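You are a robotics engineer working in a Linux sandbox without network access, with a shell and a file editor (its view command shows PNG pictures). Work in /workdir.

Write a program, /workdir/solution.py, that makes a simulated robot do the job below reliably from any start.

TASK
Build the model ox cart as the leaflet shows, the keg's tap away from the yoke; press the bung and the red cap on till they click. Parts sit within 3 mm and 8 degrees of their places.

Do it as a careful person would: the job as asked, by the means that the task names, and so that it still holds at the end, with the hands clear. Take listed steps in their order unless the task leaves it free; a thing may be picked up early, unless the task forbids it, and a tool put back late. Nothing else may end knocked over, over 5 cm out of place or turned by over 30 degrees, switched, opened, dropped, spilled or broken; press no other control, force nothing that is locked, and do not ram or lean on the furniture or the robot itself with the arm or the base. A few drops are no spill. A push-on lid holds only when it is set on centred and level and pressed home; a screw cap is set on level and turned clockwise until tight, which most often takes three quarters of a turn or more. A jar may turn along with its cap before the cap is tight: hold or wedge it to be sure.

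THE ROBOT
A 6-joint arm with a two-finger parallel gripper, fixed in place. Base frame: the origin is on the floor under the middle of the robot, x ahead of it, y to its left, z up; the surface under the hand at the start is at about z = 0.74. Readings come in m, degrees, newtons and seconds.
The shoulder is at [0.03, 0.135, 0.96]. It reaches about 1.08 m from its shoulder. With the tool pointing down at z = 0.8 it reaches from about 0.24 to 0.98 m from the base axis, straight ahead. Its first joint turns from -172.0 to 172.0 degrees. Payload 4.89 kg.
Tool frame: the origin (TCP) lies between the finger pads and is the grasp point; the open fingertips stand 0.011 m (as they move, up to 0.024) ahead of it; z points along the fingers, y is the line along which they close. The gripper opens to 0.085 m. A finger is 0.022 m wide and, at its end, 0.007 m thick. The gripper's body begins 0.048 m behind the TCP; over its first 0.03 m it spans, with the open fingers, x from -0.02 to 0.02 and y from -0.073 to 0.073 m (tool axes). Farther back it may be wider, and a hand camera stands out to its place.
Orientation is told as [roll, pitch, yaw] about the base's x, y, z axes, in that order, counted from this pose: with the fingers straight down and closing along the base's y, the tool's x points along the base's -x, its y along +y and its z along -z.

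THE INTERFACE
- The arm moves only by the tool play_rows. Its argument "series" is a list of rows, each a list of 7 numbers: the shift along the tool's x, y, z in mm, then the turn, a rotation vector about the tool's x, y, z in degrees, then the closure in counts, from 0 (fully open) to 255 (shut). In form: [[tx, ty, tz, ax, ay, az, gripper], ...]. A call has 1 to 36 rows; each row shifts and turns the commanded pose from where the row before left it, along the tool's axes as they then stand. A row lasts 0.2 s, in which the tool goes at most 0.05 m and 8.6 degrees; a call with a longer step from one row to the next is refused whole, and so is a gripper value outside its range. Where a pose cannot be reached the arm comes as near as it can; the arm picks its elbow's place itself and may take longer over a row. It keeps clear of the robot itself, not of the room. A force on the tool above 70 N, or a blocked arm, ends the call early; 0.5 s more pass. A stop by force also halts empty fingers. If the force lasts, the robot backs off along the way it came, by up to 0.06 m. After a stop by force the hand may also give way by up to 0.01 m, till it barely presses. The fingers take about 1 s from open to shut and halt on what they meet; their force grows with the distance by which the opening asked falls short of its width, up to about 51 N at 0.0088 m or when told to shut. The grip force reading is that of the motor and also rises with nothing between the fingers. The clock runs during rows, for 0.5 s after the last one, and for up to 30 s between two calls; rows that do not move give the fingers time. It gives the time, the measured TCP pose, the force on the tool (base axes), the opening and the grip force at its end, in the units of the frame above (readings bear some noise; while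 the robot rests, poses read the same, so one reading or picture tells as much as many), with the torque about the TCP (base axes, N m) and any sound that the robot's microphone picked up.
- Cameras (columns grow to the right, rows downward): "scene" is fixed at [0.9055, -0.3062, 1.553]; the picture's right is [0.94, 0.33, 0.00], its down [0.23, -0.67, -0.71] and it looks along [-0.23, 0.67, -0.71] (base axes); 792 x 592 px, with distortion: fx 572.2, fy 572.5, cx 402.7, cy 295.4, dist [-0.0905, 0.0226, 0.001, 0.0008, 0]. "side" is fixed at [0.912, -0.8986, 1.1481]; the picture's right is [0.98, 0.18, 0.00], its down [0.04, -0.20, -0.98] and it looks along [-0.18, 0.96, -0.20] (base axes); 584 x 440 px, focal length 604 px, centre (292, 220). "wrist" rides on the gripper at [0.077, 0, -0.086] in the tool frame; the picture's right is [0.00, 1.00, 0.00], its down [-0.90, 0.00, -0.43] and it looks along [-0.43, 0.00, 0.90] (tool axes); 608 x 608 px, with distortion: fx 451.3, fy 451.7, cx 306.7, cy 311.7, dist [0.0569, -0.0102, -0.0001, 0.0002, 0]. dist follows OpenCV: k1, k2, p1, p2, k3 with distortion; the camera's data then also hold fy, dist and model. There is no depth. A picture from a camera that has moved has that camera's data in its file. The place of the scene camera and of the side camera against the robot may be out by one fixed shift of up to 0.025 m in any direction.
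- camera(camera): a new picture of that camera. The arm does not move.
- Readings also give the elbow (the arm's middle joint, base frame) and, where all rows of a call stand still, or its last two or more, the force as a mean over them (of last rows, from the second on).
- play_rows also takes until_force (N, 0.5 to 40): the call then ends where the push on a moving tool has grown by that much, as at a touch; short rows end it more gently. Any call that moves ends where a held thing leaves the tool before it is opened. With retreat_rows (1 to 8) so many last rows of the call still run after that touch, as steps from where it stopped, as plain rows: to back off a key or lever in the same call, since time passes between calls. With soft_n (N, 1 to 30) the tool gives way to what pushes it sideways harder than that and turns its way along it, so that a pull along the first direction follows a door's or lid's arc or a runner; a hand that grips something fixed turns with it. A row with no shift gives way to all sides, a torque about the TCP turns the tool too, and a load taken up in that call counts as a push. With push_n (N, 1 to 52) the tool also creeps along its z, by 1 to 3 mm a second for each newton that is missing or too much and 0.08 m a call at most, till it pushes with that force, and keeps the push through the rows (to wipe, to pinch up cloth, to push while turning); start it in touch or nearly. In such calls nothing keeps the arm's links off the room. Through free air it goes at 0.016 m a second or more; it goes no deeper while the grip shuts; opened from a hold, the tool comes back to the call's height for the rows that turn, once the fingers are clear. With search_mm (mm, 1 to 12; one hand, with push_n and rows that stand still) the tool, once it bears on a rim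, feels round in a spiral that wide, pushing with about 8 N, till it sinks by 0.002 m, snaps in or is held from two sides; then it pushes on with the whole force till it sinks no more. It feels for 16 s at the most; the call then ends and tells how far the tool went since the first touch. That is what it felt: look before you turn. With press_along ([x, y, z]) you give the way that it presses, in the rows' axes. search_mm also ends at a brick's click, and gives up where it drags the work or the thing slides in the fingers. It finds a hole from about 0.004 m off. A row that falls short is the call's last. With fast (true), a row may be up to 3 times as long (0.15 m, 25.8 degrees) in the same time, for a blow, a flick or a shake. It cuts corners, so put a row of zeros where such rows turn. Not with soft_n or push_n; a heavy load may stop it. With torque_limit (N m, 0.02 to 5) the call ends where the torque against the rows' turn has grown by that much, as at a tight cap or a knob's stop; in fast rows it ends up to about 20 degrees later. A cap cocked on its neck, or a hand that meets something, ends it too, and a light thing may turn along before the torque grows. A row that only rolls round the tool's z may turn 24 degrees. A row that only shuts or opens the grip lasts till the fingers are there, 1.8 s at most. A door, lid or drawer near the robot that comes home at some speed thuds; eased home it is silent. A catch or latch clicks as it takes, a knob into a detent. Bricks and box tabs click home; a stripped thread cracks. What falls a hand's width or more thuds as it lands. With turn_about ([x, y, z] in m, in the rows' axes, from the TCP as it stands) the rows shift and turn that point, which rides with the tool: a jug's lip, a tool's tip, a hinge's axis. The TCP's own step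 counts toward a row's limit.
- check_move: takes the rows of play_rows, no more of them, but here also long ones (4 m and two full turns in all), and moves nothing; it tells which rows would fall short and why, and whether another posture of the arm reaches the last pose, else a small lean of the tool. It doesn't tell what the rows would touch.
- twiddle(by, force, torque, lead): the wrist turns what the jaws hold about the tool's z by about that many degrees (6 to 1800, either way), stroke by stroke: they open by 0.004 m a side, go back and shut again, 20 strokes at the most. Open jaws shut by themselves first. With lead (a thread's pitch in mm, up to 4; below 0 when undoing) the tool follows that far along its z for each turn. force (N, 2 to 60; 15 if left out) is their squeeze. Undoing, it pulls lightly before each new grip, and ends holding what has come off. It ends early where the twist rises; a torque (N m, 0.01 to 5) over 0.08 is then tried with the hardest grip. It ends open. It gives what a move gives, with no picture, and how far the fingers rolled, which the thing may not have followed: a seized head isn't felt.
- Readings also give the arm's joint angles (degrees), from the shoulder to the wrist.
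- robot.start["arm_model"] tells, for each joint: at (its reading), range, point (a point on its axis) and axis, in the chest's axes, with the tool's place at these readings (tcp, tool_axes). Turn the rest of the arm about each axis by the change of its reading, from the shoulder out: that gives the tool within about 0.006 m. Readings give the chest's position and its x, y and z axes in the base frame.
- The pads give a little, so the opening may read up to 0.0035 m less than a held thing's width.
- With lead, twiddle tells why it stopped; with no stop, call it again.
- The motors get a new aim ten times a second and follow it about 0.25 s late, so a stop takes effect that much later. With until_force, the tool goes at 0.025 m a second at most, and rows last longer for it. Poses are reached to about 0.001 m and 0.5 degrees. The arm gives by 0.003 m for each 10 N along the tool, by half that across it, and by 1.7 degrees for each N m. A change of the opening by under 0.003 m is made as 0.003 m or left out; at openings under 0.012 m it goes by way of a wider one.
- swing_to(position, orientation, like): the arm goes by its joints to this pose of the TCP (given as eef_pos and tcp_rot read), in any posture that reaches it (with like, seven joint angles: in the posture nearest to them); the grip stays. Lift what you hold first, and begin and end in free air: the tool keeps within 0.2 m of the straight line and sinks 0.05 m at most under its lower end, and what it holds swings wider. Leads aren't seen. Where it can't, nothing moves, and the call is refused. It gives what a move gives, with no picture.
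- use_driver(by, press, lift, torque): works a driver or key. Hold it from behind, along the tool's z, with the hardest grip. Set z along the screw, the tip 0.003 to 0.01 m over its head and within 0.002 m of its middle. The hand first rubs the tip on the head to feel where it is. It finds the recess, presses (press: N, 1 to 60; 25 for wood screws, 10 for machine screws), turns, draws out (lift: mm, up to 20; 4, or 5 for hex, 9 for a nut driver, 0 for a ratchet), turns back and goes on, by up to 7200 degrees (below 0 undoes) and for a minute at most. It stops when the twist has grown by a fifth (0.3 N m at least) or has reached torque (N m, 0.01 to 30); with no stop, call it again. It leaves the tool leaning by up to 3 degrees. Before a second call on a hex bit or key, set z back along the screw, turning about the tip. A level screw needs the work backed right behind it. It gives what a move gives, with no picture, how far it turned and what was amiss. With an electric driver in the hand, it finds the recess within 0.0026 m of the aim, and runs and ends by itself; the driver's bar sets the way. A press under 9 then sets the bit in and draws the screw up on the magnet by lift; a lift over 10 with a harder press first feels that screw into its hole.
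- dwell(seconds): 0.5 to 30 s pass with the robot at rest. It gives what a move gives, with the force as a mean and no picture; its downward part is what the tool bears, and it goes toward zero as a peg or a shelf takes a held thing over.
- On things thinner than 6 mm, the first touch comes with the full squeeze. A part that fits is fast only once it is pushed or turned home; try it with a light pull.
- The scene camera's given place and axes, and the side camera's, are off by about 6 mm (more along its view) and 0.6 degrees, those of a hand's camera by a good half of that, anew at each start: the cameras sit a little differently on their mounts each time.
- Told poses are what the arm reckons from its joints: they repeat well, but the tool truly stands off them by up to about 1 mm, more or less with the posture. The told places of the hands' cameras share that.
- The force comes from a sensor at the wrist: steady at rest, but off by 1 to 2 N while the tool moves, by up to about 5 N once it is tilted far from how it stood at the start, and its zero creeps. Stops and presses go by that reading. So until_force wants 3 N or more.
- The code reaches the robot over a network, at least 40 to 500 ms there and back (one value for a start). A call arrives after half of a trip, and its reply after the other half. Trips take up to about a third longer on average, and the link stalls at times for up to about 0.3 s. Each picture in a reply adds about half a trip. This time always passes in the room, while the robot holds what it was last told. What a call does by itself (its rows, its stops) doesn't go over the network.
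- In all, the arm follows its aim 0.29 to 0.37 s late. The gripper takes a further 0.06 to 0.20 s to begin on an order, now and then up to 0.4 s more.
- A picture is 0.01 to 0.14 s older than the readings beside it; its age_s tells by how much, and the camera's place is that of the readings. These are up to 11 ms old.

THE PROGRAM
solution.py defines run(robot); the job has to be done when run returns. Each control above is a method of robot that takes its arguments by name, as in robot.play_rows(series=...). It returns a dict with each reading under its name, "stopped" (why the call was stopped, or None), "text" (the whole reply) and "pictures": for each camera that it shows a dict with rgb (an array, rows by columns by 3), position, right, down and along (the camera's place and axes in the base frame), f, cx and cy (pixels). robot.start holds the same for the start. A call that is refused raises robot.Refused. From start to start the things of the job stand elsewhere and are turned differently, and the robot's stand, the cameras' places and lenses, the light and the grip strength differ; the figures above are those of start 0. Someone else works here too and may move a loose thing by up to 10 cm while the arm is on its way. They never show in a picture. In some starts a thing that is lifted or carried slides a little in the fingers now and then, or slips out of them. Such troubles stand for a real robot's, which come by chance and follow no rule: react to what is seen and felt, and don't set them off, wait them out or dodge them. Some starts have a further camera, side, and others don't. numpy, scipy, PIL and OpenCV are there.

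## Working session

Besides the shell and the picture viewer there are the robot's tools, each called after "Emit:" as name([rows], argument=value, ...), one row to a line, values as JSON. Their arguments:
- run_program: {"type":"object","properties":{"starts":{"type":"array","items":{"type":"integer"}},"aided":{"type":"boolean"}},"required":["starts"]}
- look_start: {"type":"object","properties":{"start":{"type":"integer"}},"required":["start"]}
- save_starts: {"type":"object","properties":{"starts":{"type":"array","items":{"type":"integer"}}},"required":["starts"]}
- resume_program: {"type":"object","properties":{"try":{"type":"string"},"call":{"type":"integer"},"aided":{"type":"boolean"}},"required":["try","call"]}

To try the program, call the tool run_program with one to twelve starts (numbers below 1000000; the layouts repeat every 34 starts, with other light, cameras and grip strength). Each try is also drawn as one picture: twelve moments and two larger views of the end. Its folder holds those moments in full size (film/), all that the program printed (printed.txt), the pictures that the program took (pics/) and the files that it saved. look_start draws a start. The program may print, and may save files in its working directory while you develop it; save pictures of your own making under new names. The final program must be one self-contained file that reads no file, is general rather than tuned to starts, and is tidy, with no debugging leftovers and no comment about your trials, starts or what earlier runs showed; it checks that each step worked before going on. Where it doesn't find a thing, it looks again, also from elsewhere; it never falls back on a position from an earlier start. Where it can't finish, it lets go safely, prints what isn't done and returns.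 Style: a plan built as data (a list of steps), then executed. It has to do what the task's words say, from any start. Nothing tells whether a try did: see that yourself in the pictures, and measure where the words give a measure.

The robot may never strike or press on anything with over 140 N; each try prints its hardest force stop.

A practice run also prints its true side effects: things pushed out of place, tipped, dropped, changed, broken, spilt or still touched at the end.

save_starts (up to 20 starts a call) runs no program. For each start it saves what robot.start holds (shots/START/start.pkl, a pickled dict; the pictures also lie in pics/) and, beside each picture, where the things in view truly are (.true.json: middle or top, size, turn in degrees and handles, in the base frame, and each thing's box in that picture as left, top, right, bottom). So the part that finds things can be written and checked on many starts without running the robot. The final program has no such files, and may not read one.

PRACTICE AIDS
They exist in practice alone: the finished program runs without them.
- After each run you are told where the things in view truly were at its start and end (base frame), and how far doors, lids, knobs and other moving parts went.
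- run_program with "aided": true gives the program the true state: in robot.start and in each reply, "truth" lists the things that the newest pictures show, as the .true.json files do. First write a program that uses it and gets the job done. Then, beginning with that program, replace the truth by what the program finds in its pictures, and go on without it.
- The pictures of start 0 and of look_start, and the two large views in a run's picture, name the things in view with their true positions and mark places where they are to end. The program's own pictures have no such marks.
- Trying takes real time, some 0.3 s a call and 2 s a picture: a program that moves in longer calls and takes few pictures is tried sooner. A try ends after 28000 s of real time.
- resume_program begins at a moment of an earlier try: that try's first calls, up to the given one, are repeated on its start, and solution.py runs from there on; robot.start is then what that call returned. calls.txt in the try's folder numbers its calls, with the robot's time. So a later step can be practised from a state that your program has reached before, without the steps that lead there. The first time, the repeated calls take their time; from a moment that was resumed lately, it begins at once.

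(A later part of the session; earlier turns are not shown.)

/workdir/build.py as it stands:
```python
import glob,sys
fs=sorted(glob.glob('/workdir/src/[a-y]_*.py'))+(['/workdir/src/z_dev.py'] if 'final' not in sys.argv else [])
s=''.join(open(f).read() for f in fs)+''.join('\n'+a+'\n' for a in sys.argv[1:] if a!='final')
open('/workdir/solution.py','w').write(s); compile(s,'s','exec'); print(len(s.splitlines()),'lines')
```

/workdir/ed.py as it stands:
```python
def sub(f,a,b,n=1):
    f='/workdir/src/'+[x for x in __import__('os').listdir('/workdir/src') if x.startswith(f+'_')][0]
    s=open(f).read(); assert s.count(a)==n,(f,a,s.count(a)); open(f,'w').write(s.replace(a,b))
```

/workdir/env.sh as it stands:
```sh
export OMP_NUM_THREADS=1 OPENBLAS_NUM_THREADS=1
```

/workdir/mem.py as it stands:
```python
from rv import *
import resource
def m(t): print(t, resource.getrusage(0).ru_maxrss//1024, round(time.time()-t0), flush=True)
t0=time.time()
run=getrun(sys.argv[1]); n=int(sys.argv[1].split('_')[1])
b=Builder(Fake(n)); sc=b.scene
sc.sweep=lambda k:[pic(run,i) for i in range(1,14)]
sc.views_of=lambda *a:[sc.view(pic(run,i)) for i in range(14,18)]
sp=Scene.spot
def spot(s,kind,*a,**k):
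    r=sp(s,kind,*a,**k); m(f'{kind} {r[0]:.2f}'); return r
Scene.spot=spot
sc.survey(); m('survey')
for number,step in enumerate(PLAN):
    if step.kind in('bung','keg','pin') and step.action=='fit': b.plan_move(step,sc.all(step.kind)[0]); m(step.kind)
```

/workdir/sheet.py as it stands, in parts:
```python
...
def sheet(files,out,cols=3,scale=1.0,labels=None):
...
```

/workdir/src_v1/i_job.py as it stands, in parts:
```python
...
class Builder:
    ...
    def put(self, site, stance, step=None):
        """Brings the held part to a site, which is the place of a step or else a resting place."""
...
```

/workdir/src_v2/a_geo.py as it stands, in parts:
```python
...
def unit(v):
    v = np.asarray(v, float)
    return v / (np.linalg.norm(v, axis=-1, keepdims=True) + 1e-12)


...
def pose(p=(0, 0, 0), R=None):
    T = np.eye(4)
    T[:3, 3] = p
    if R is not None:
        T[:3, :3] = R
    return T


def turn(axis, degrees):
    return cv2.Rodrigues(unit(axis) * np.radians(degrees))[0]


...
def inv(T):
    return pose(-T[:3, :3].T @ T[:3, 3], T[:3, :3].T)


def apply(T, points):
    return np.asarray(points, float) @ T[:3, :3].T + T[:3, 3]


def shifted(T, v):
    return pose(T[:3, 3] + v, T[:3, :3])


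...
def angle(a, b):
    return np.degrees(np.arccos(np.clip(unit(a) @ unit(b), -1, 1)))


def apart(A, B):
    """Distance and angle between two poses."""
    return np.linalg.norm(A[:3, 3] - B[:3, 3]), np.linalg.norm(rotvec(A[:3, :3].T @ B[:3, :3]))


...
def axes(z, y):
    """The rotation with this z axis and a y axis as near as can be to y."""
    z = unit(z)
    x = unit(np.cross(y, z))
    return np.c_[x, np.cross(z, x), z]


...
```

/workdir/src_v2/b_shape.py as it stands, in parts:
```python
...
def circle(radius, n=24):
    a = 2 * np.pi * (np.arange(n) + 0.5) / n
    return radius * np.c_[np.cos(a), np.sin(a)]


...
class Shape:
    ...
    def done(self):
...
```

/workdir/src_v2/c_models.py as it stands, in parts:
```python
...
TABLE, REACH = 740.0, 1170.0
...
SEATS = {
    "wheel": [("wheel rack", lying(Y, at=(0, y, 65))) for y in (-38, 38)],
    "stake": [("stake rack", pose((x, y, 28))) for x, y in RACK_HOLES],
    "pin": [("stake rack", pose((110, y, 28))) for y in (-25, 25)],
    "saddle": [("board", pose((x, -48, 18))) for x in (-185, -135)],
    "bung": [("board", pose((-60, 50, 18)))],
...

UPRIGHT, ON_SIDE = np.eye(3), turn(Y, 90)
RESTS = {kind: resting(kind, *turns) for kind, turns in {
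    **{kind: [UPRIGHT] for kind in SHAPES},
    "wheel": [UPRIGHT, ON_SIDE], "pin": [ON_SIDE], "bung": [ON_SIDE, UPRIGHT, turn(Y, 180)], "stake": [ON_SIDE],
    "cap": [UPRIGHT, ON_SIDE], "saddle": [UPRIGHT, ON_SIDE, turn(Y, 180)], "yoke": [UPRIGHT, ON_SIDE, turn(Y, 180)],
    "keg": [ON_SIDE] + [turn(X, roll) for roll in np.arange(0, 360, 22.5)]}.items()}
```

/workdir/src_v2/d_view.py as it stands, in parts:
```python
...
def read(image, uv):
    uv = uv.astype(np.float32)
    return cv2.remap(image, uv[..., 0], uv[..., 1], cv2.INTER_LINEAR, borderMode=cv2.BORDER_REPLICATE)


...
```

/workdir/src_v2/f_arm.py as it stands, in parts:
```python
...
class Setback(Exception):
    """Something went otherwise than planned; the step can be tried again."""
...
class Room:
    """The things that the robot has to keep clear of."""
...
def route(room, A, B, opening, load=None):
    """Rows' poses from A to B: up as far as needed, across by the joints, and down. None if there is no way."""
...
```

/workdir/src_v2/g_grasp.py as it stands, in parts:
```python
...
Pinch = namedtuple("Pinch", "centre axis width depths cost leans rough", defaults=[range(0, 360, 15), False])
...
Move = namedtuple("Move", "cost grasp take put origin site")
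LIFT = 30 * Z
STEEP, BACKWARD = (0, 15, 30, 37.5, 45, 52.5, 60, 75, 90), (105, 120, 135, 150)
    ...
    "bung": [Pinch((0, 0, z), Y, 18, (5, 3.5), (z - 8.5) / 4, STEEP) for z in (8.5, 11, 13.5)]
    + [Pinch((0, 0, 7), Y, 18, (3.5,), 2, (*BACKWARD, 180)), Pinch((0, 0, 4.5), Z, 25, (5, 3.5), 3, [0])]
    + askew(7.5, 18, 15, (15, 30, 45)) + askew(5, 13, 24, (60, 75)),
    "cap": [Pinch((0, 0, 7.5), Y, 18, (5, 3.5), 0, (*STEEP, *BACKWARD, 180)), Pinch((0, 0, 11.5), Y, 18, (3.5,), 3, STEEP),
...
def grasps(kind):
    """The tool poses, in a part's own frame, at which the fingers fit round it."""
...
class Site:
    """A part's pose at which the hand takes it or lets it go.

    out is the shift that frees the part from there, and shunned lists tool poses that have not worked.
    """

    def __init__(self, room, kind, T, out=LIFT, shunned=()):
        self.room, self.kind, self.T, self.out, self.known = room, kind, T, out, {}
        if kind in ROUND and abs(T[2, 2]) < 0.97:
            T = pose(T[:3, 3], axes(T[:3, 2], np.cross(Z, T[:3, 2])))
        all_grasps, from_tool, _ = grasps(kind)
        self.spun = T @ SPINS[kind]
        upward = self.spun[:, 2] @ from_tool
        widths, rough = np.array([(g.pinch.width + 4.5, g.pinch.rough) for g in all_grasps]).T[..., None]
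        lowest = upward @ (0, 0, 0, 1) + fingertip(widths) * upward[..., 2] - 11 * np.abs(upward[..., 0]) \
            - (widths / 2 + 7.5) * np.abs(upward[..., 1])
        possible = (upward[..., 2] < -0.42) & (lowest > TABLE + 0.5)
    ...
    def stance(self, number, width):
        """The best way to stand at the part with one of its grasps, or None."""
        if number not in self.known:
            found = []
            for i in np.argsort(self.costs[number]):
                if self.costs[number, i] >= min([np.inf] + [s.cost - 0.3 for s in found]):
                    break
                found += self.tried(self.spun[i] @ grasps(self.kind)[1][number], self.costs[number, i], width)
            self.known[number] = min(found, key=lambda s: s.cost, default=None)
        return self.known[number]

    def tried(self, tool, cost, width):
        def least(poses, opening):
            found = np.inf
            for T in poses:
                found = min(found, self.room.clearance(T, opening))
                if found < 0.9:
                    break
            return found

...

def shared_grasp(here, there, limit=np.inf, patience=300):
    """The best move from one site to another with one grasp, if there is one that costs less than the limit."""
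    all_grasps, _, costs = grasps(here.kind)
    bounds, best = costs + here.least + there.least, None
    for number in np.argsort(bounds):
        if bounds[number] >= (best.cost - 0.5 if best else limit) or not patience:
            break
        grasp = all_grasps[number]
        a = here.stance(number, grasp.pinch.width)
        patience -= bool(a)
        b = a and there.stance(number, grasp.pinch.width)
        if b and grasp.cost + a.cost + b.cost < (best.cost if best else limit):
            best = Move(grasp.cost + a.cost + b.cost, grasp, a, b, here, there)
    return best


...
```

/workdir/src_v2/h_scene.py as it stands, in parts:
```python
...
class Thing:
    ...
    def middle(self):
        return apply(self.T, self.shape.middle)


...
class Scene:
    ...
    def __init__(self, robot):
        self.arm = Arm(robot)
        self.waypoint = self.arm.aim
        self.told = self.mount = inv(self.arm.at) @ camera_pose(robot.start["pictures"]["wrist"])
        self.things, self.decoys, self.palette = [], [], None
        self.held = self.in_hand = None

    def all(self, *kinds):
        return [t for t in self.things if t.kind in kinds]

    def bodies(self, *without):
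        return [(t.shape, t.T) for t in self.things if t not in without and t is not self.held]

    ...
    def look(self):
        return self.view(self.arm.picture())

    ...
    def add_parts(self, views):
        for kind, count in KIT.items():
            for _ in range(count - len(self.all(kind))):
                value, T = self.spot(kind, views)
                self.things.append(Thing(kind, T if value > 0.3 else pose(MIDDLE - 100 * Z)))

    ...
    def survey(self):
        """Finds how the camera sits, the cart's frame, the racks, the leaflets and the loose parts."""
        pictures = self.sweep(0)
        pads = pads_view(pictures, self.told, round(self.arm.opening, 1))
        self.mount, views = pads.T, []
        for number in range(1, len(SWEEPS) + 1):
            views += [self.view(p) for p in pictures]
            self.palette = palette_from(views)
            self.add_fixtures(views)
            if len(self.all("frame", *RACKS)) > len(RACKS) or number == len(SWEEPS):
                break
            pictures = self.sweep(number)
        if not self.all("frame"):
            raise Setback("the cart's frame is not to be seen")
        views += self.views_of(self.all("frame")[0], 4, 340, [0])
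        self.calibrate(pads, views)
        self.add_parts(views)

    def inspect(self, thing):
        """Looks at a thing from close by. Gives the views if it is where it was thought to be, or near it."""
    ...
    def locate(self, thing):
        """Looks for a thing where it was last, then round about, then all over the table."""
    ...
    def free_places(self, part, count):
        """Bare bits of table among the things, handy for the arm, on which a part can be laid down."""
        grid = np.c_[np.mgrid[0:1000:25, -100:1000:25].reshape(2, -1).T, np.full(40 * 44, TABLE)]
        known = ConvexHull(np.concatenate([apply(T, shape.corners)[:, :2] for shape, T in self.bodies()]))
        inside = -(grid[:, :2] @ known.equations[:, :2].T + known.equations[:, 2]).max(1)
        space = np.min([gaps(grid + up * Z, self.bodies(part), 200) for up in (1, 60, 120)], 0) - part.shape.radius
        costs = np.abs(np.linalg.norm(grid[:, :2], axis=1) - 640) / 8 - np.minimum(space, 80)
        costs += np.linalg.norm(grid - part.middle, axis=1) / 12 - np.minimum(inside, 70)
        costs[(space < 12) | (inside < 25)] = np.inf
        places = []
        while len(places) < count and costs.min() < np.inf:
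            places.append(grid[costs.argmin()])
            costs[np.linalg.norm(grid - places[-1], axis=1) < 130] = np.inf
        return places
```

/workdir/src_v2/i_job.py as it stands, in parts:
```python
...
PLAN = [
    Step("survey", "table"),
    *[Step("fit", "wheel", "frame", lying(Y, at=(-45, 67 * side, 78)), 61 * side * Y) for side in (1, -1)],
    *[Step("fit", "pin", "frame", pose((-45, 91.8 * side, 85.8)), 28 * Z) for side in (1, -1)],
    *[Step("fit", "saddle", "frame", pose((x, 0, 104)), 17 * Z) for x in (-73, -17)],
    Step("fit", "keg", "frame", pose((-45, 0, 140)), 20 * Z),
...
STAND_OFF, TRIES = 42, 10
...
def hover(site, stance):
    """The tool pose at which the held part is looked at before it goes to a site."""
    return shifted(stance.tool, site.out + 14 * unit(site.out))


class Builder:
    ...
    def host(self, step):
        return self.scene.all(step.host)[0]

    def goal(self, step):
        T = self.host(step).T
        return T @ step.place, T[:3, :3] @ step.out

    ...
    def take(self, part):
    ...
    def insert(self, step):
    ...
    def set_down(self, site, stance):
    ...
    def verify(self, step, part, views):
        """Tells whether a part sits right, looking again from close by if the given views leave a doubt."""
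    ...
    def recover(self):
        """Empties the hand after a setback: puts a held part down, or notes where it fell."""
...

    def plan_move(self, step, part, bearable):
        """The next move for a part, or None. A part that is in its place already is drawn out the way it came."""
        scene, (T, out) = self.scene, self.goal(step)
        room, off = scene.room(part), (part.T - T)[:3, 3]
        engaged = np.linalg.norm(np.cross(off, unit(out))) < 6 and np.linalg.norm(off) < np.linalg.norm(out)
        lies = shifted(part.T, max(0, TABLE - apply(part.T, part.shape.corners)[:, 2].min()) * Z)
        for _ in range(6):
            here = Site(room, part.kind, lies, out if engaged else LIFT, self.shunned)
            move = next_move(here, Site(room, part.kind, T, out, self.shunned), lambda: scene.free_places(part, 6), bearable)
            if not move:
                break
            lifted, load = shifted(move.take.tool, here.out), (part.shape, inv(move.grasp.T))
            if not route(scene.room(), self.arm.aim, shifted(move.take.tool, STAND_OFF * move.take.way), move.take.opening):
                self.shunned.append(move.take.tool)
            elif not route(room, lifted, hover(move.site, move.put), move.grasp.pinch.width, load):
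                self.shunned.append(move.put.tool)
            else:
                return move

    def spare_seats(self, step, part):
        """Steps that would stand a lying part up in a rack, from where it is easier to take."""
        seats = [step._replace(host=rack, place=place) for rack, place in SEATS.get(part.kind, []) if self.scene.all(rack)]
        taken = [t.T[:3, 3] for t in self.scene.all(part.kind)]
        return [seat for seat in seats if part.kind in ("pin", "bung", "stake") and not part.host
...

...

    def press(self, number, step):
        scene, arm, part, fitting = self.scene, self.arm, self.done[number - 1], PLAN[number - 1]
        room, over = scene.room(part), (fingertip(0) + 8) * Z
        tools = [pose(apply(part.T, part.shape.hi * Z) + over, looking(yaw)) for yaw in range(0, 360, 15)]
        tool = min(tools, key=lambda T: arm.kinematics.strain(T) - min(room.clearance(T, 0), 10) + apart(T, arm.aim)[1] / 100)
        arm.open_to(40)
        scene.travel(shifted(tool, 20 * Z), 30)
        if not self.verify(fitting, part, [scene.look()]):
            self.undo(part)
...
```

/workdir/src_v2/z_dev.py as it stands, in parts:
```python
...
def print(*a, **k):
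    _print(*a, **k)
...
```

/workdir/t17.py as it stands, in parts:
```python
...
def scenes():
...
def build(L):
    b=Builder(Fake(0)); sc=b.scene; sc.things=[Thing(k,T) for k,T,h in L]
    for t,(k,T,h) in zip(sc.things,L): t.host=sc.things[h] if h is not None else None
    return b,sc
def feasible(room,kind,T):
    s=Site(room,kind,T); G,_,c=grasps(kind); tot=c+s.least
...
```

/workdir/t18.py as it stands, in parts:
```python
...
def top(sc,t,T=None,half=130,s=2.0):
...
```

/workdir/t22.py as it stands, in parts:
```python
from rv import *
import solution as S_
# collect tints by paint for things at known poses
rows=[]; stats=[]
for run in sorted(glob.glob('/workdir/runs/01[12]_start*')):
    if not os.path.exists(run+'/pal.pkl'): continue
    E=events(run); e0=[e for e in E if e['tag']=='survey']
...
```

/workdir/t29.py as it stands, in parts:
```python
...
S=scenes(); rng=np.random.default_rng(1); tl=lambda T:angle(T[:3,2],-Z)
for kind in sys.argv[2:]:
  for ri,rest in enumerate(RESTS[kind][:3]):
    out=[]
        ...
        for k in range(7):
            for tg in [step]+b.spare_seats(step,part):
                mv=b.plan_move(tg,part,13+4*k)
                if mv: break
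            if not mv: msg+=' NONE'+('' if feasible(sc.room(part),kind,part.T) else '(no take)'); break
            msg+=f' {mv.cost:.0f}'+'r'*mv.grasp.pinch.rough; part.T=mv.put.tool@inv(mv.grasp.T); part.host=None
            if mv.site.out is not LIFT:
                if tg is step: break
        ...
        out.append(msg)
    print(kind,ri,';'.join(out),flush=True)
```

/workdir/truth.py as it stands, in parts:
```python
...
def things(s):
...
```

```bash
cd /workdir && . ./env.sh && cat > e1.py <<'E'
from ed import sub
s=open('src/g_grasp.py').read()
s=s[:s.index('def shared_grasp(')]+'''def shared_grasp(here, there, patience=300):
    """The best move from one site to another with one grasp, or None."""
    all_grasps, _, costs = grasps(here.kind)
    bounds, best = costs + here.least + there.least, None
    for number in np.argsort(bounds):
        if bounds[number] >= (best.cost - 0.5 if best else np.inf) or not patience:
            break
        grasp = all_grasps[number]
        a = here.stance(number, grasp.pinch.width)
        b = a and there.stance(number, grasp.pinch.width)
        patience -= bool(a)
        if b and (not best or grasp.cost + a.cost + b.cost < best.cost):
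            best = Move(grasp.cost + a.cost + b.cost, grasp, a, b, here, there)
    return best


def first_move(sites, patience=150):
    """The first move of the easiest way from the first site to the last, with regrasps at any of the others.

    Moves are priced by a guess until they are on the best way, and only then worked out.
    """
    base, last, moves = grasps(sites[0].kind)[2], len(sites) - 1, {}
    ease = np.array([np.exp(-2 * site.least - base) for site in sites], np.float32)
    costs = 2.5 - np.log(ease @ ease.T + 1e-30) / 2
    for _ in range(patience):
        efforts = np.where(costs < 30, 3 + costs + costs ** 2 / 20, np.inf) + [5 * bool(site.step) for site in sites]
        to_go = np.r_[np.full(last, np.inf), 0]
        for _ in range(6):
            to_go = np.minimum(to_go, (efforts + to_go).min(1))
        if to_go[0] == np.inf:
            return None
        way = [0]
        while way[-1] != last:
            way.append(np.argmin(efforts[way[-1]] + to_go))
        leg = next((leg for leg in [(way[-2], last), *zip(way, way[1:])] if leg not in moves), None)
        if not leg:
            return moves[0, way[1]]
        moves[leg] = shared_grasp(sites[leg[0]], sites[leg[1]])
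        for i in leg:
            ease[i] = np.exp(-2 * sites[i].least - base)
            costs[i] = costs[:, i] = 2.5 - np.log(ease @ ease[i] + 1e-30) / 2
        for leg, move in moves.items():
            costs[leg] = move.cost if move else np.inf
'''
open('src/g_grasp.py','w').write(s)
sub('g','''    out is the shift that frees the part from there, and shunned lists tool poses that have not worked.
    """

    def __init__(self, room, kind, T, out=LIFT, shunned=()):
        self.room, self.kind, self.T, self.out, self.known = room, kind, T, out, {}
''','''    out is the shift that frees the part from there, shunned lists tool poses that have not worked, and step is the
    step that fits the part there, if it is not just put down.
    """

    def __init__(self, room, kind, T, out=LIFT, shunned=(), step=None):
        self.room, self.kind, self.T, self.out, self.step, self.known = room, kind, T, out, step, {}
''')
sub('g','''            self.known[number] = min(found, key=lambda s: s.cost, default=None)
''','''            self.known[number] = min(found, key=lambda s: s.cost, default=None)
            self.least[number] = min([np.inf] + [s.cost for s in found])
''')
sub('c','''UPRIGHT, ON_SIDE = np.eye(3), turn(Y, 90)
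''','''UPRIGHT, ON_SIDE, ON_END, ON_HEAD = np.eye(3), turn(Y, 90), turn(X, 90), turn(Y, 180)
''')
sub('c','''    "wheel": [UPRIGHT, ON_SIDE], "pin": [ON_SIDE], "bung": [ON_SIDE, UPRIGHT, turn(Y, 180)], "stake": [ON_SIDE],
    "cap": [UPRIGHT, ON_SIDE], "saddle": [UPRIGHT, ON_SIDE, turn(Y, 180)], "yoke": [UPRIGHT, ON_SIDE, turn(Y, 180)],
    "keg": [ON_SIDE] + [turn(X, roll) for roll in np.arange(0, 360, 22.5)]}.items()}
''','''    "wheel": [UPRIGHT, ON_SIDE], "pin": [ON_SIDE], "bung": [ON_SIDE, ON_HEAD, UPRIGHT], "stake": [ON_SIDE],
    "cap": [UPRIGHT, ON_SIDE], "saddle": [UPRIGHT, ON_SIDE, ON_END, ON_HEAD], "yoke": [ON_SIDE, ON_END, ON_HEAD, UPRIGHT],
    "keg": [ON_SIDE] + [turn(X, roll) for roll in np.arange(0, 360, 22.5)]}.items()}
STEADY_RESTS = {kind: rests[:-1] if kind in ("bung", "yoke") else rests for kind, rests in RESTS.items()}
''')
s=open('src/i_job.py').read()
a=s.index('    def plan_move('); b=s.index('    def press(')
s=s[:a]+'''    def stops(self, step, part, room):
        """Sites for a regrasp: on the bare table, and in the empty seats of the racks."""
        scene, kind = self.scene, part.kind
        sites = [Site(room, kind, pose(place, turn(Z, yaw)) @ rest, LIFT, self.shunned)
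                 for place in scene.free_places(part, 6) for rest in STEADY_RESTS[kind] for yaw in range(0, 360, 45)]
        for rack, place in SEATS[kind] if kind in ("pin", "bung", "stake") else []:
            seat = step._replace(host=rack, place=place)
            if scene.all(rack) and all(apart(t.T, self.goal(seat)[0])[0] > 15 for t in scene.all(kind)):
                sites.append(Site(room, kind, *self.goal(seat), self.shunned, seat))
        return sites

    def plan_move(self, step, part, bearable):
        """The next move for a part, or None. A part that is in its place already is drawn out the way it came."""
        scene, (T, out) = self.scene, self.goal(step)
        room, off = scene.room(part), (part.T - T)[:3, 3]
        engaged = np.linalg.norm(np.cross(off, unit(out))) < 6 and np.linalg.norm(off) < np.linalg.norm(out)
        lies = shifted(part.T, max(0, TABLE - apply(part.T, part.shape.corners)[:, 2].min()) * Z)
        for _ in range(6):
            here = Site(room, part.kind, lies, out if engaged else LIFT, self.shunned)
            there = Site(room, part.kind, T, out, self.shunned, step)
            move = shared_grasp(here, there)
            if not move or move.cost > bearable:
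                move = first_move([here, *self.stops(step, part, room), there]) or move
            if not move:
                break
            lifted, load = shifted(move.take.tool, here.out), (part.shape, inv(move.grasp.T))
            if not route(scene.room(), self.arm.aim, shifted(move.take.tool, STAND_OFF * move.take.way), move.take.opening):
                self.shunned.append(move.take.tool)
            elif not route(room, lifted, hover(move.site, move.put), move.grasp.pinch.width, load):
                self.shunned.append(move.put.tool)
            else:
                return move

    def fit(self, number, step):
        scene = self.scene
        spares = [t for t in scene.all(step.kind) if t not in self.done.values()]
        spares.sort(key=lambda t: (bool(t.host), np.linalg.norm(t.middle - self.goal(step)[0][:3, 3])))
        for moves in range(6 + len(spares)):
            if not spares:
                raise Setback(f"the hand can't get at the {step.kind}")
            part = spares[0]
            if not part.host or part.doubted:
                scene.locate(part)
            self.move = self.plan_move(step, part, 13 + 4 * moves)
            if not self.move:
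                spares.pop(0)
                continue
            self.take(part)
            target = self.move.site.step
            if not target:
                self.set_down(self.move.site, self.move.put)
                continue
            self.insert(target)
            if self.verify(target, part, [scene.look()]):
                part.host = self.host(target)
                if target is step:
                    return part
        raise Setback(f"the {step.kind} is not in its place")

'''+s[b:]
open('src/i_job.py','w').write(s)
for f in ('t19.py','t29.py'):
    s=open(f).read()
    s=s.replace('''            for tg in [step]+b.spare_seats(step,part):
                mv=b.plan_move(tg,part,13+4*k)
                if mv: break
''','''            mv=b.plan_move(step,part,13+4*k); tg=mv and mv.site.step
''').replace("if mv.site.out is not LIFT:","if tg:").replace('RESTS[kind][:3]','RESTS[kind][:4]').replace("print(kind,ri,';'.join(out),flush=True)","print(kind,ri,';'.join(out),round(time.time()-t0),flush=True)").replace("    out=[]\n","    out=[]; t0=time.time()\n")
    open(f,'w').write(s)
E
python e1.py && python build.py && (timeout 560 python t29.py 8 saddle yoke wheel > v/a0.txt 2>&1 & timeout 560 python t29.py 8 cap stake pin bung > v/a1.txt 2>&1; wait; cat v/a0.txt v/a1.txt)
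```

```text
2056 lines
saddle 0  1; 1; 3; 4; 1; 1; 3; 1 3
saddle 1  2 11 1; 6 10 1; 10 1; 2 11 1; 2 11 1; 3 13 1 13; 10 1; 11 1 21
saddle 2  0 11; 0 11; 0 11; 7 1; 8 1; 0 13; 12; 7 1 14
saddle 3  0 6 0 11; 2 7 0 7 1; 7 8 1; 7 11; 8 7 1; 0 8 7 1; 9 7 1; 6 11 34
yoke 0  13 9; 13 9; 5 14 9; 13 9; 13 9; 13 9; 5 13 9; 13 9 8
yoke 1  3 9; 9; 9; 9; 9; 9; 9; 9 2
yoke 2  NONE(no take); 8 11 9; 7 9; 9 12 12 11; 7 6 9; 7 9; 7 9; 6 9 8
yoke 3  3; 1; 1; 2; 1; 1; 1; 3 2
wheel 0  12 0; 11; 11; 11; 12 0; 12; 11 0; 11 0 6
wheel 1  0; 0; 0; 0; 0; 0; 0; 0 1
cap 0  1; 1; 1; 2; 1; 1; 1; 1 5
cap 1  3 12; 2 14; 0 15; NONE; 1 14; 3 14; NONE; 0 12 26
stake 0  9; 2 8; 1 8; 8; 11; 8; 8; 8 2
pin 0  0 11; 0 11; 11; 2 10; 0 11; 0 10; 0 10; NONE 18
bung 0  9; 3 9; 0 10; 9; 1 9; 0 9; 4 9; 9 28
bung 1  NONE; NONE; NONE; NONE; NONE; NONE; NONE; NONE 2
bung 2  0; 0; 0; 0; 0; 0; 0; 0 1
```

```bash
cd /workdir && . ./env.sh && cat > t28.py <<'E'
from t17 import *
b,sc=build(scenes()[0][1]); room=Room(sc.arm.kinematics,[])
for kind in ('bung','cap'):
  G,_,c=grasps(kind)
  for ri,rest in enumerate(RESTS[kind]):
    ok={}
    for yaw in (0,90,180,270):
        s=Site(room,kind,pose((500,500,TABLE),turn(Z,yaw))@rest)
        for n,g in enumerate(G):
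            if np.isfinite(s.least[n]) and not g.pinch.rough and g.pinch.axis[1]:
                st=s.stance(n,g.pinch.width); ok.setdefault(round(angle(g.T[:3,2],-Z)),set()).update([(round(g.pinch.centre[2]),round(apply(inv(g.T),g.pinch.centre)[0]*np.sign(g.T[2,0]+1e-9)))] if st else [])
    print(kind,ri,{k:sorted(v) for k,v in sorted(ok.items()) if k in(30,38,45,52,60,105,120,135,150)})
E
python t28.py
```

```text
bung 0 {30: [(8, 4), (8, 7), (11, 4), (11, 7), (14, 4), (14, 7)], 38: [(8, 4), (8, 7), (11, 4), (11, 7), (14, 4), (14, 7)], 45: [(8, 4), (8, 7), (11, 4), (11, 7), (14, 4), (14, 7)], 60: [(8, 4), (8, 7), (11, 4), (11, 7), (14, 4), (14, 7)], 105: [(7, -7), (7, -4), (7, 0), (7, 4)], 120: [(7, -7), (7, -4)], 135: [(7, -7), (7, -4)], 150: [(7, -7), (7, -4)]}
bung 1 {120: [(7, 4), (7, 7)], 135: [(7, 4), (7, 7)], 150: [(7, 0), (7, 4), (7, 7)]}
bung 2 {30: [(8, -7), (8, -4), (8, 0), (8, 4), (8, 7), (11, -7), (11, -4), (11, 0), (11, 4), (11, 7), (14, -7), (14, -4), (14, 0), (14, 4), (14, 7)], 38: [(8, -7), (8, -4), (8, 0), (8, 4), (8, 7), (11, -7), (11, -4), (11, 0), (11, 4), (11, 7), (14, -7), (14, -4), (14, 0), (14, 4), (14, 7)], 45: [(8, -7), (8, -4), (8, 0), (8, 4), (8, 7), (11, -7), (11, -4), (11, 0), (11, 4), (11, 7), (14, -7), (14, -4), (14, 0), (14, 4), (14, 7)], 60: [(8, -7), (8, -4), (8, 0), (8, 4), (11, -7), (11, -4), (11, 0), (11, 4), (11, 7), (14, -7), (14, -4), (14, 0), (14, 4), (14, 7)]}
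cap 0 {30: [(8, -7), (8, -4), (12, -7), (12, -4), (12, 0), (12, 4)], 38: [(8, -7), (12, -7), (12, -4), (12, 0)], 45: [(8, -7), (12, -7), (12, -4), (12, 0)], 60: [(8, -7), (12, -7), (12, -4)]}
cap 1 {30: [(8, 4), (8, 7), (12, 4), (12, 7)], 38: [(8, 4), (8, 7), (12, 4), (12, 7)], 45: [(8, 4), (8, 7), (12, 4), (12, 7)], 60: [(8, 4), (8, 7), (12, 4), (12, 7)], 105: [(8, -7), (8, -4), (8, 0), (8, 4)], 120: [(8, -7), (8, -4)], 135: [(8, -7), (8, -4)], 150: [(8, -7), (8, -4)]}
```

```bash
cd /workdir && . ./env.sh && python - <<'E'
from ed import sub
sub('g','''    + [Pinch((0, 0, 7), Y, 18, (3.5,), 2, (*BACKWARD, 180)), Pinch((0, 0, 4.5), Z, 25, (5, 3.5), 3, [0])]
''','''    + [Pinch((0, 0, z), Y, 18, (3.5,), 4 - z / 3.5, (*BACKWARD, 180)) for z in (7, 3)] + [Pinch((0, 0, 4.5), Z, 25, (5, 3.5), 3, [0])]
''')
s=open('t29.py').read()
s=s.replace("for kind in sys.argv[2:]:","""import solution as S_
CNT=[0]; _sg=S_.shared_grasp
def sg(*a): CNT[0]+=1; return _sg(*a)
S_.shared_grasp=sg
for kind in sys.argv[2:]:""").replace("            mv=b.plan_move","            CNT[0]=0; mv=b.plan_move").replace("msg+=' NONE'+","msg+=f' NONE[{CNT[0]},s{len(b.shunned)},{part.middle[:2].round()}]'+")
open('t29.py','w').write(s)
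E
python build.py && (timeout 560 python t29.py 15 cap  > v/a0.txt 2>&1 & timeout 560 python t29.py 15 pin bung stake > v/a1.txt 2>&1; wait; cat v/a0.txt v/a1.txt)
```

```text
2056 lines
cap 0  1; 1; 1; 2; 1; 1; 1; 1; 1; 1; 1; 1; 1; 1; 1 7
cap 1  0 12; 1 14; 0 15; 0 12; NONE[0,s0,[465. 701.]]; 11r 14; NONE[0,s0,[543. 630.]]; 0 12; 0 14; 2 15; 3 14; 13r 13; 1 15; 3 14; 0 12 54
pin 0  0 10; 4 11; 0 10; 11; 11; 11; 6 10; NONE[0,s0,[519. 386.]]; 0 11SEAT 1; 12; 9r 10; 7 11; 0 11; 1 13; 11 33
bung 0  0 9; 0 9; 1 9; 0 9; 11; 10; 10; 10; 0 9; 11; 9; 10; 11; 3 9; 0 9 38
bung 1  10 10; 12 10; 12 10; 10 0 9; 10 0 10; 10 3 9; 10 9; 10 9; 10 9; 10 10; 10 9; 11 10; 10 10; 10 10; 11 10 76
bung 2  0; 0; 0; 0; 0; 0; 0; 0; 1; 0; 2; 1; 0; 1; 0 4
stake 0  3 8; 9; 10; 8; 9; 1 8; 8; 8; 10; 8; 8; 4 8; 10; 12; 4 8 5
```

```bash
cd /workdir && . ./env.sh && python - <<'E'
s=open('t29.py').read()
s=s.replace("            if not mv: msg+=","            if not mv: pickle.dump((name,number,[(t.kind,t.T,sc.things.index(t.host) if t.host else None) for t in sc.things],sc.things.index(part)),open(f'v/none_{kind}_{name}.pkl','wb'))\n            if not mv: msg+=")
open('t29.py','w').write(s)
E
(timeout 560 python t29.py 15 cap  > v/a0.txt 2>&1 & timeout 560 python t29.py 15 pin > v/a1.txt 2>&1; wait); cat > t28.py <<'E'
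from t18 import *
ims=[]
for f in sorted(glob.glob('v/none_*.pkl')):
    name,number,L,i=pickle.load(open(f,'rb')); b,sc=build(L); part=sc.things[i]; step=PLAN[number]; room=sc.room(part); G,_,c=grasps(part.kind)
    here=Site(room,part.kind,part.T); there=Site(room,part.kind,*b.goal(step),(),step); stops=b.stops(step,part,room)
    ok=[n for n in range(len(G)) if np.isfinite(here.least[n]) and here.stance(n,G[n].pinch.width)]
    print(f,len(ok),len(stops),sum(bool(shared_grasp(here,s)) for s in stops),sum(bool(shared_grasp(s,there)) for s in stops),bool(first_move([here,*stops,there])))
    im=top(sc,part,half=500,s=.5)
    for p in sc.free_places(part,6): cv2.circle(im,tuple((((p[:2]-part.middle[:2])*(1,-1)+500)*0.5).astype(int)),4,(0,160,0),-1)
    ims.append(im)
sheet(ims,'v/a.png',3,1,['']*9)
E
python t28.py
```

```text
v/none_cap_011_start4.pkl 196 96 48 48 False
v/none_cap_012_start16.pkl 243 96 48 48 False
v/none_pin_012_start21.pkl 322 50 44 2 False
```

View /workdir/v/a.png

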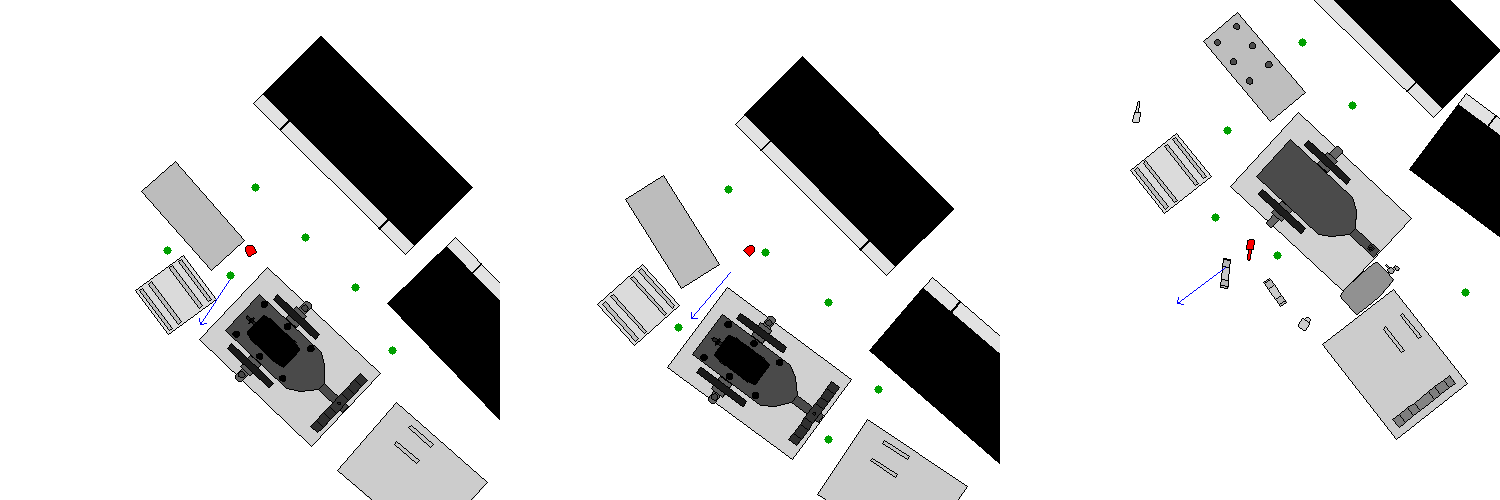

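```bash
cd /workdir && . ./env.sh && rm v/none_*; python - <<'E'
from ed import sub
sub('h','''        known = ConvexHull(np.concatenate([apply(T, shape.corners)[:, :2] for shape, T in self.bodies()]))
''','''        known = ConvexHull(np.concatenate([apply(T, shape.corners)[:, :2] for shape, T in self.bodies() + self.laid_out]))
''')
sub('h','self.things, self.decoys, self.palette = [], [], None','self.things, self.laid_out, self.decoys, self.palette = [], [], [], None')
sub('h','''        self.add_parts(views)
''','''        self.add_parts(views)
        self.laid_out = self.bodies()
''')
sub('h','costs[(space < 12) | (inside < 25)] = np.inf','costs[(space < 12) | (inside < 10 + part.shape.radius / 2)] = np.inf')
sub('h','axis=1) < 130] = np.inf','axis=1) < 105] = np.inf')
sub('i','for place in scene.free_places(part, 6) for rest','for place in scene.free_places(part, 5 if kind == "keg" else 10)\n                 for rest')
s=open('t17.py').read()
s=s.replace("    return b,sc\n","    sc.laid_out=sc.bodies()\n    return b,sc\n"); open('t17.py','w').write(s)
E
python build.py; (timeout 560 python t29.py 15 cap yoke > v/a0.txt 2>&1 & timeout 560 python t29.py 15 pin keg > v/a1.txt 2>&1; wait; cat v/a0.txt v/a1.txt)
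```

```text
2058 lines
cap 0  1; 1; 1; 2; 1; 1; 1; 1; 1; 1; 1; 1; 1; 1; 1 8
cap 1  0 12; 0 12; 3 12; 0 12; 0 12; 10r 12; 0 12; 0 12; 0 12; 2 12; 3 12; 12r 12; 1 12; 4 12; 0 12 65
yoke 0  13 9; 13 9; 5 14 9; 13 9; 13 9; 13 9; 5 13 9; 13 9; 13 9; 6 13 11; 13 9; 14 9; 13 10; 13 9; 5 13 9 16
yoke 1  9; 9; 9; 6 10; 9; 10; 3 9; 9; 9; 9; 9; 9; 9; 9; 10 5
yoke 2  1 7 NONE[0,s6,[475. 750.]]; 9 5 9; 7 9; 6 9; 7 4 9; 9 9; 6 9; 6 9; 6 9; 7 9; 6 9; 7 3 9; 6 9; 8 3 9; 7 9 14
yoke 3  1; 1; 1; 2; 2; 1; 1; 1; 1; 1; 1; 1; 1; 1; 1 3
pin 0  0 12; 4 11; 0 9; 11; 11; 11; 6 9; 0 14SEAT 1; 0 11SEAT 1; 12; 9r 10; 7 10; 0 9; 4 11; 11 46
keg 0  8; 2 8; 2 7; 6; 6; 2 8; 7; 6; 7; 2 8; 9; 8; 6; 9; 7 16
keg 1  0; 0; 0; 0; 0; 0; 0; 0; 0; 0; 0; 1; 1; 0; 0 3
keg 2  1; 1; 1; 1; 1; 1; 1; 1; 1; 1; 1; 1; 1; 1; 1 4
keg 3  1; 3; 1; 1; 1; 5; 1; 2; 1; 1; 1; 1; 1; 2; 1 5
```

```bash
cd /workdir && . ./env.sh && (timeout 560 python t19.py 0 > v/t19_0.txt 2>&1 & timeout 560 python t19.py 1 > v/t19_1.txt 2>&1; wait; cat v/t19_0.txt v/t19_1.txt | sed -E 's/(stake [0-9]+; )+/S /g; s/wheel [0-9]; //g; s/saddle [0-9]; //g; s/yoke [0-9]; //; s/cap [0-9]; //'); python mem.py 12_5 | tail -4
```

```text
010_start12: pin 10(60,30); pin 0 10(53,38); saddle 2(15,0); keg 0; bung 9(53,38); S  11
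011_start14: pin 1 9(60,30); pin 1 9(60,30); keg 0; bung 0 9(53,38); S  14
011_start4: pin 0 12(60,30); pin 8(29,30) 10(53,37); keg 0; bung 1(15,15) 9(60,30); S  12
012_start16: pin 0 10(60,30); pin 10(53,37); saddle 11(34,60) 1; keg 0; bung 9(53,38); S  8
012_start24: pin 0 12(60,30)SEAT 1 [9s]; pin 7(20,60); keg 1(11,11); bung 1 9(60,30); S stake 1(15,15); S stake 1(15,15); yoke 4(15,15); cap 4(15,15);  16
012_start3: pin 16r(15,3) 9(60,30); pin 11(45,45); keg 0; bung 2 9(60,30); S stake 1(15,15);  10
012_start7: pin 0 11(53,38); pin 0 9(60,30); keg 0(3,15); bung 10r(15,0) 9(60,30); S  14
old13: pin 0 9(60,30); pin 0 10(60,30); saddle 1(12,0); keg 0; bung 0 9(60,30); S  13
011_start10: pin 11(53,37); pin 6(17,15) 10(53,38); keg 0; bung 1 9(53,37); S  15
011_start18: pin 2(15,15) 10(53,38); pin 5(15,15) 10(53,37); saddle 8(45,45) 1; keg 0; bung 2 9(60,30); S cap 3(15,15);  13
012_start1: pin 11(45,45); pin 0 10(53,38); keg 0; bung 9(60,30); S cap 1(3,0);  7
012_start21: pin NONE; pin 10(53,37); keg 5(8,34) 1(23,23) 1(23,23); bung 9(60,30); S stake 1(15,15); S stake 1(15,15); S stake 1(15,15); no cap;  11
012_start29: pin 0 10(53,37); pin 0 9(60,30); keg 0(5,15); bung 12r(15,8) 9(60,30); S  14
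012_start5: pin 10(60,30); pin 0 9(60,30); saddle 4(15,15); keg 2(24,22) 1(23,22) 1(23,22) 1(23,22); bung 0 9(53,37); S  16
old2: pin 0 10(60,30); pin 0 10(60,30); keg 0(4,15); bung 9(30,60); S  8
pin 0.83 227 32
bung 0.91 227 34
cap 0.88 227 37
survey 227 37Traceback (most recent call last):
  File "/workdir/mem.py", line 15, in <module>
    if step.kind in('bung','keg','pin') and step.action=='fit': b.plan_move(step,sc.all(step.kind)[0]); m(step.kind)
                                                                ~~~~~~~~~~~^^^^^^^^^^^^^^^^^^^^^^^^^^^
TypeError: Builder.plan_move() missing 1 required positional argument: 'bearable'
```

```bash
cd /workdir && . ./env.sh && cat > t28.py <<'E'
from t17 import *
b,sc=build(dict(scenes())['012_start21']); sc.mount=pose((77,0,-86),axes((-.43,0,.9),(-.9,0,-.43)))
for number,step in enumerate(PLAN):
    if step.action!='fit': continue
    sp=[t for t in sc.all(step.kind) if t not in b.done.values()]; part=min(sp,key=lambda t: np.linalg.norm(t.middle-b.goal(step)[0][:3,3]))
    if step.kind=='pin': break
    part.T=b.goal(step)[0]; part.host=b.host(step); b.done[number]=part
room=sc.room(part); lies = shifted(part.T, max(0, TABLE - apply(part.T, part.shape.corners)[:, 2].min()) * Z)
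for pat in (150,400):
    here=Site(room,'pin',lies); there=Site(room,'pin',*b.goal(step),(),step); stops=b.stops(step,part,room); t0=time.time()
    m=first_move([here,*stops,there],pat); print(pat,m and (m.cost,m.site.step),time.time()-t0)
print([(bool(shared_grasp(here,s)),bool(shared_grasp(s,there)),sum(bool(shared_grasp(u,s)) for u in stops[:-2])) for s in stops[-2:]],part.T.round(2))
E
python t28.py; grep -n "take pin" runs/012_start21/log.txt | cut -c1-150
```

```text
150 None 3.2527899742126465
400 None 3.1652958393096924
[(False, True, 0), (False, True, 0)] [[  0.     0.6    0.8  390.49]
 [ -0.     0.8   -0.6  707.82]
 [ -1.    -0.     0.   745.81]
 [  0.     0.     0.     1.  ]]
43:[81 p29 390s] take pin [294.23 662.23 745.32] cost 0.0 tilt 0 0 ((0, 0, 9.5), array([0., 1., 0.]), 13) open 24 24
52:[100 p33 444s] take pin [323.98 650.8  745.1 ] cost 11.4 tilt 60 30 ((0, 0, 14.5), array([0., 1., 0.]), 13) open 24 24
63:[116 p36 490s] take pin [557.64 679.81 765.27] cost 1.5 tilt 2 0 ((0, 0, 9.5), array([0., 1., 0.]), 13) open 24 24
75:[135 p41 547s] take pin [389.74 708.91 745.27] cost 10.8 tilt 45 45 ((0, 0, 14.5), array([0., 1., 0.]), 13) open 24 24
```

```bash
cd /workdir && . ./env.sh && cat >> t28.py <<'E'
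G,_,c=grasps('pin')
def leans(s):
    s=Site(room,'pin',s.T,s.out); ok={}
    for n,g in enumerate(G):
        if np.isfinite(s.least[n]) and not g.pinch.rough and g.pinch.axis[1] and s.stance(n,13): ok.setdefault(round(angle(g.T[:3,2],-Z)),set()).add((g.pinch.centre[2],round(apply(inv(g.T),g.pinch.centre)[0]*np.sign(g.T[2,0]+1e-9)),round(apply(inv(g.T),g.pinch.centre)[2],1)))
    return {k:sorted(v) for k,v in sorted(ok.items()) if 25<k<65}
print([leans(s) for s in stops[-2:]]); L=[leans(s) for s in stops[:-2]]; print(sc.free_places(part,10)); print([(i,list(l)) for i,l in enumerate(L) if l]); print(max(L,key=len))
E
python t28.py | tail -4 | cut -c1-1800
```

```text
[{30: [(9.5, -7, np.float64(19.5)), (9.5, -7, np.float64(21.0)), (9.5, -4, np.float64(19.5)), (9.5, -4, np.float64(21.0)), (9.5, 0, np.float64(21.0)), (12, -7, np.float64(19.5)), (12, -7, np.float64(21.0)), (12, -4, np.float64(19.5)), (12, -4, np.float64(21.0)), (12, 0, np.float64(19.5)), (12, 0, np.float64(21.0)), (12, 4, np.float64(21.0)), (14.5, -7, np.float64(19.5)), (14.5, -7, np.float64(21.0)), (14.5, -4, np.float64(19.5)), (14.5, -4, np.float64(21.0)), (14.5, 0, np.float64(19.5)), (14.5, 0, np.float64(21.0)), (14.5, 4, np.float64(19.5)), (14.5, 4, np.float64(21.0)), (14.5, 7, np.float64(19.5)), (14.5, 7, np.float64(21.0))], 38: [(9.5, -7, np.float64(19.5)), (9.5, -7, np.float64(21.0)), (9.5, -4, np.float64(19.5)), (9.5, -4, np.float64(21.0)), (12, -7, np.float64(19.5)), (12, -7, np.float64(21.0)), (12, -4, np.float64(19.5)), (12, -4, np.float64(21.0)), (12, 0, np.float64(19.5)), (12, 0, np.float64(21.0)), (14.5, -7, np.float64(19.5)), (14.5, -7, np.float64(21.0)), (14.5, -4, np.float64(19.5)), (14.5, -4, np.float64(21.0)), (14.5, 0, np.float64(19.5)), (14.5, 0, np.float64(21.0)), (14.5, 4, np.float64(19.5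)), (14.5, 4, np.float64(21.0))], 45: [(9.5, -7, np.float64(19.5)), (9.5, -7, np.float64(21.0)), (9.5, -4, np.float64(21.0)), (12, -7, np.float64(19.5)), (12, -7, np.float64(21.0)), (12, -4, np.float64(19.5)), (12, -4, np.float64(21.0)), (12, 0, np.float64(21.0)), (14.5, -7, np.float64(19.5)), (14.5, -7, np.float64(21.0)), (14.5, -4, np.float64(19.5)), (14.5, -4, np.float64(21.0)), (14.5, 0, np.float64(19.5)), (14.5, 0, np.float64(21.0)), (14.5, 4, np.float64(21.0))], 53: [(9.5, -7, np.float64(19.5)), (9.5, -7, np.float64(21.0)), (9.5, -4, np.float64(21.0)), (12, -7, np.float64(19.5)), (12, -7, np.float64(21.0)), (12, -4, np.float64(19.5)), (12, -4, np.float64(21
[array([450., 650., 740.]), array([450., 450., 740.]), array([525., 375., 740.]), array([725., 675., 740.]), array([375., 725., 740.]), array([950., 300., 740.]), array([650., 775., 740.]), array([625., 325., 740.]), array([575., 850., 740.]), array([800., 600., 740.])]
[(3, [38, 45, 53, 60]), (4, [38, 45, 53, 60]), (5, [53, 60]), (6, [38, 45, 53, 60]), (7, [60]), (10, [38, 45, 53, 60]), (11, [38, 45, 53, 60]), (12, [38, 45, 53, 60]), (13, [38, 45, 53, 60]), (14, [38, 45, 53, 60]), (15, [60]), (19, [38, 45, 53, 60]), (20, [53, 60]), (21, [60]), (22, [53, 60]), (23, [53, 60]), (28, [60]), (35, [38, 45, 53, 60]), (36, [38, 45, 53, 60]), (37, [38, 45, 53, 60]), (38, [45, 53, 60]), (39, [45, 53, 60]), (43, [53, 60]), (44, [45, 53, 60]), (45, [38, 45, 53, 60]), (46, [38, 45, 53, 60]), (54, [60]), (56, [53, 60]), (60, [38, 45, 53, 60]), (61, [53, 60]), (62, [53, 60]), (63, [45, 53, 60]), (78, [53, 60])]
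{38: [(9.5, 7, np.float64(21.0)), (12, 7, np.float64(21.0)), (14.5, 7, np.float64(21.0))], 45: [(9.5, 7, np.float64(21.0)), (12, 7, np.float64(21.0)), (14.5, 7, np.float64(21.0))], 53: [(9.5, 7, np.float64(21.0)), (12, 7, np.float64(21.0)), (14.5, 7, np.float64(21.0))], 60: [(9.5, 7, np.float64(21.0)), (12, 7, np.float64(21.0)), (14.5, 7, np.float64(21.0))]}
```

```bash
cd /workdir && . ./env.sh && python - <<'E'
from ed import sub
sub('g','for z in (9.5, 12, 14.5)]','for z in (9.5, 12, 14.5, 16)]')
E
sed -i 's/b.plan_move(step,sc.all(step.kind)\[0\])/b.plan_move(step,sc.all(step.kind)[0],0)/' mem.py; python build.py; python t28.py | head -2 | cut -c1-100;  python mem.py 12_5 | tail -5
```

```text
2058 lines
150 (np.float64(0.04309257240265994), None) 3.429453134536743
400 (np.float64(0.04309257240265994), None) 3.5003011226654053
survey 227 37
pin 227 38
pin 227 39
keg 227 42
bung 227 43
```

```bash
cd /workdir && . ./env.sh && python - <<'E'
from ed import sub
sub('i','''                setbacks[number] += 1
                self.recover()
''','''                setbacks[number] += 1
                with contextlib.suppress(Setback):
                    self.recover()
''')
sub('a','import functools\n','import contextlib\nimport functools\n')
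E
python build.py; df -h /workdir | tail -1
```

```text
2060 lines
/dev/vda        252G  4.8G   77G   6% /
```

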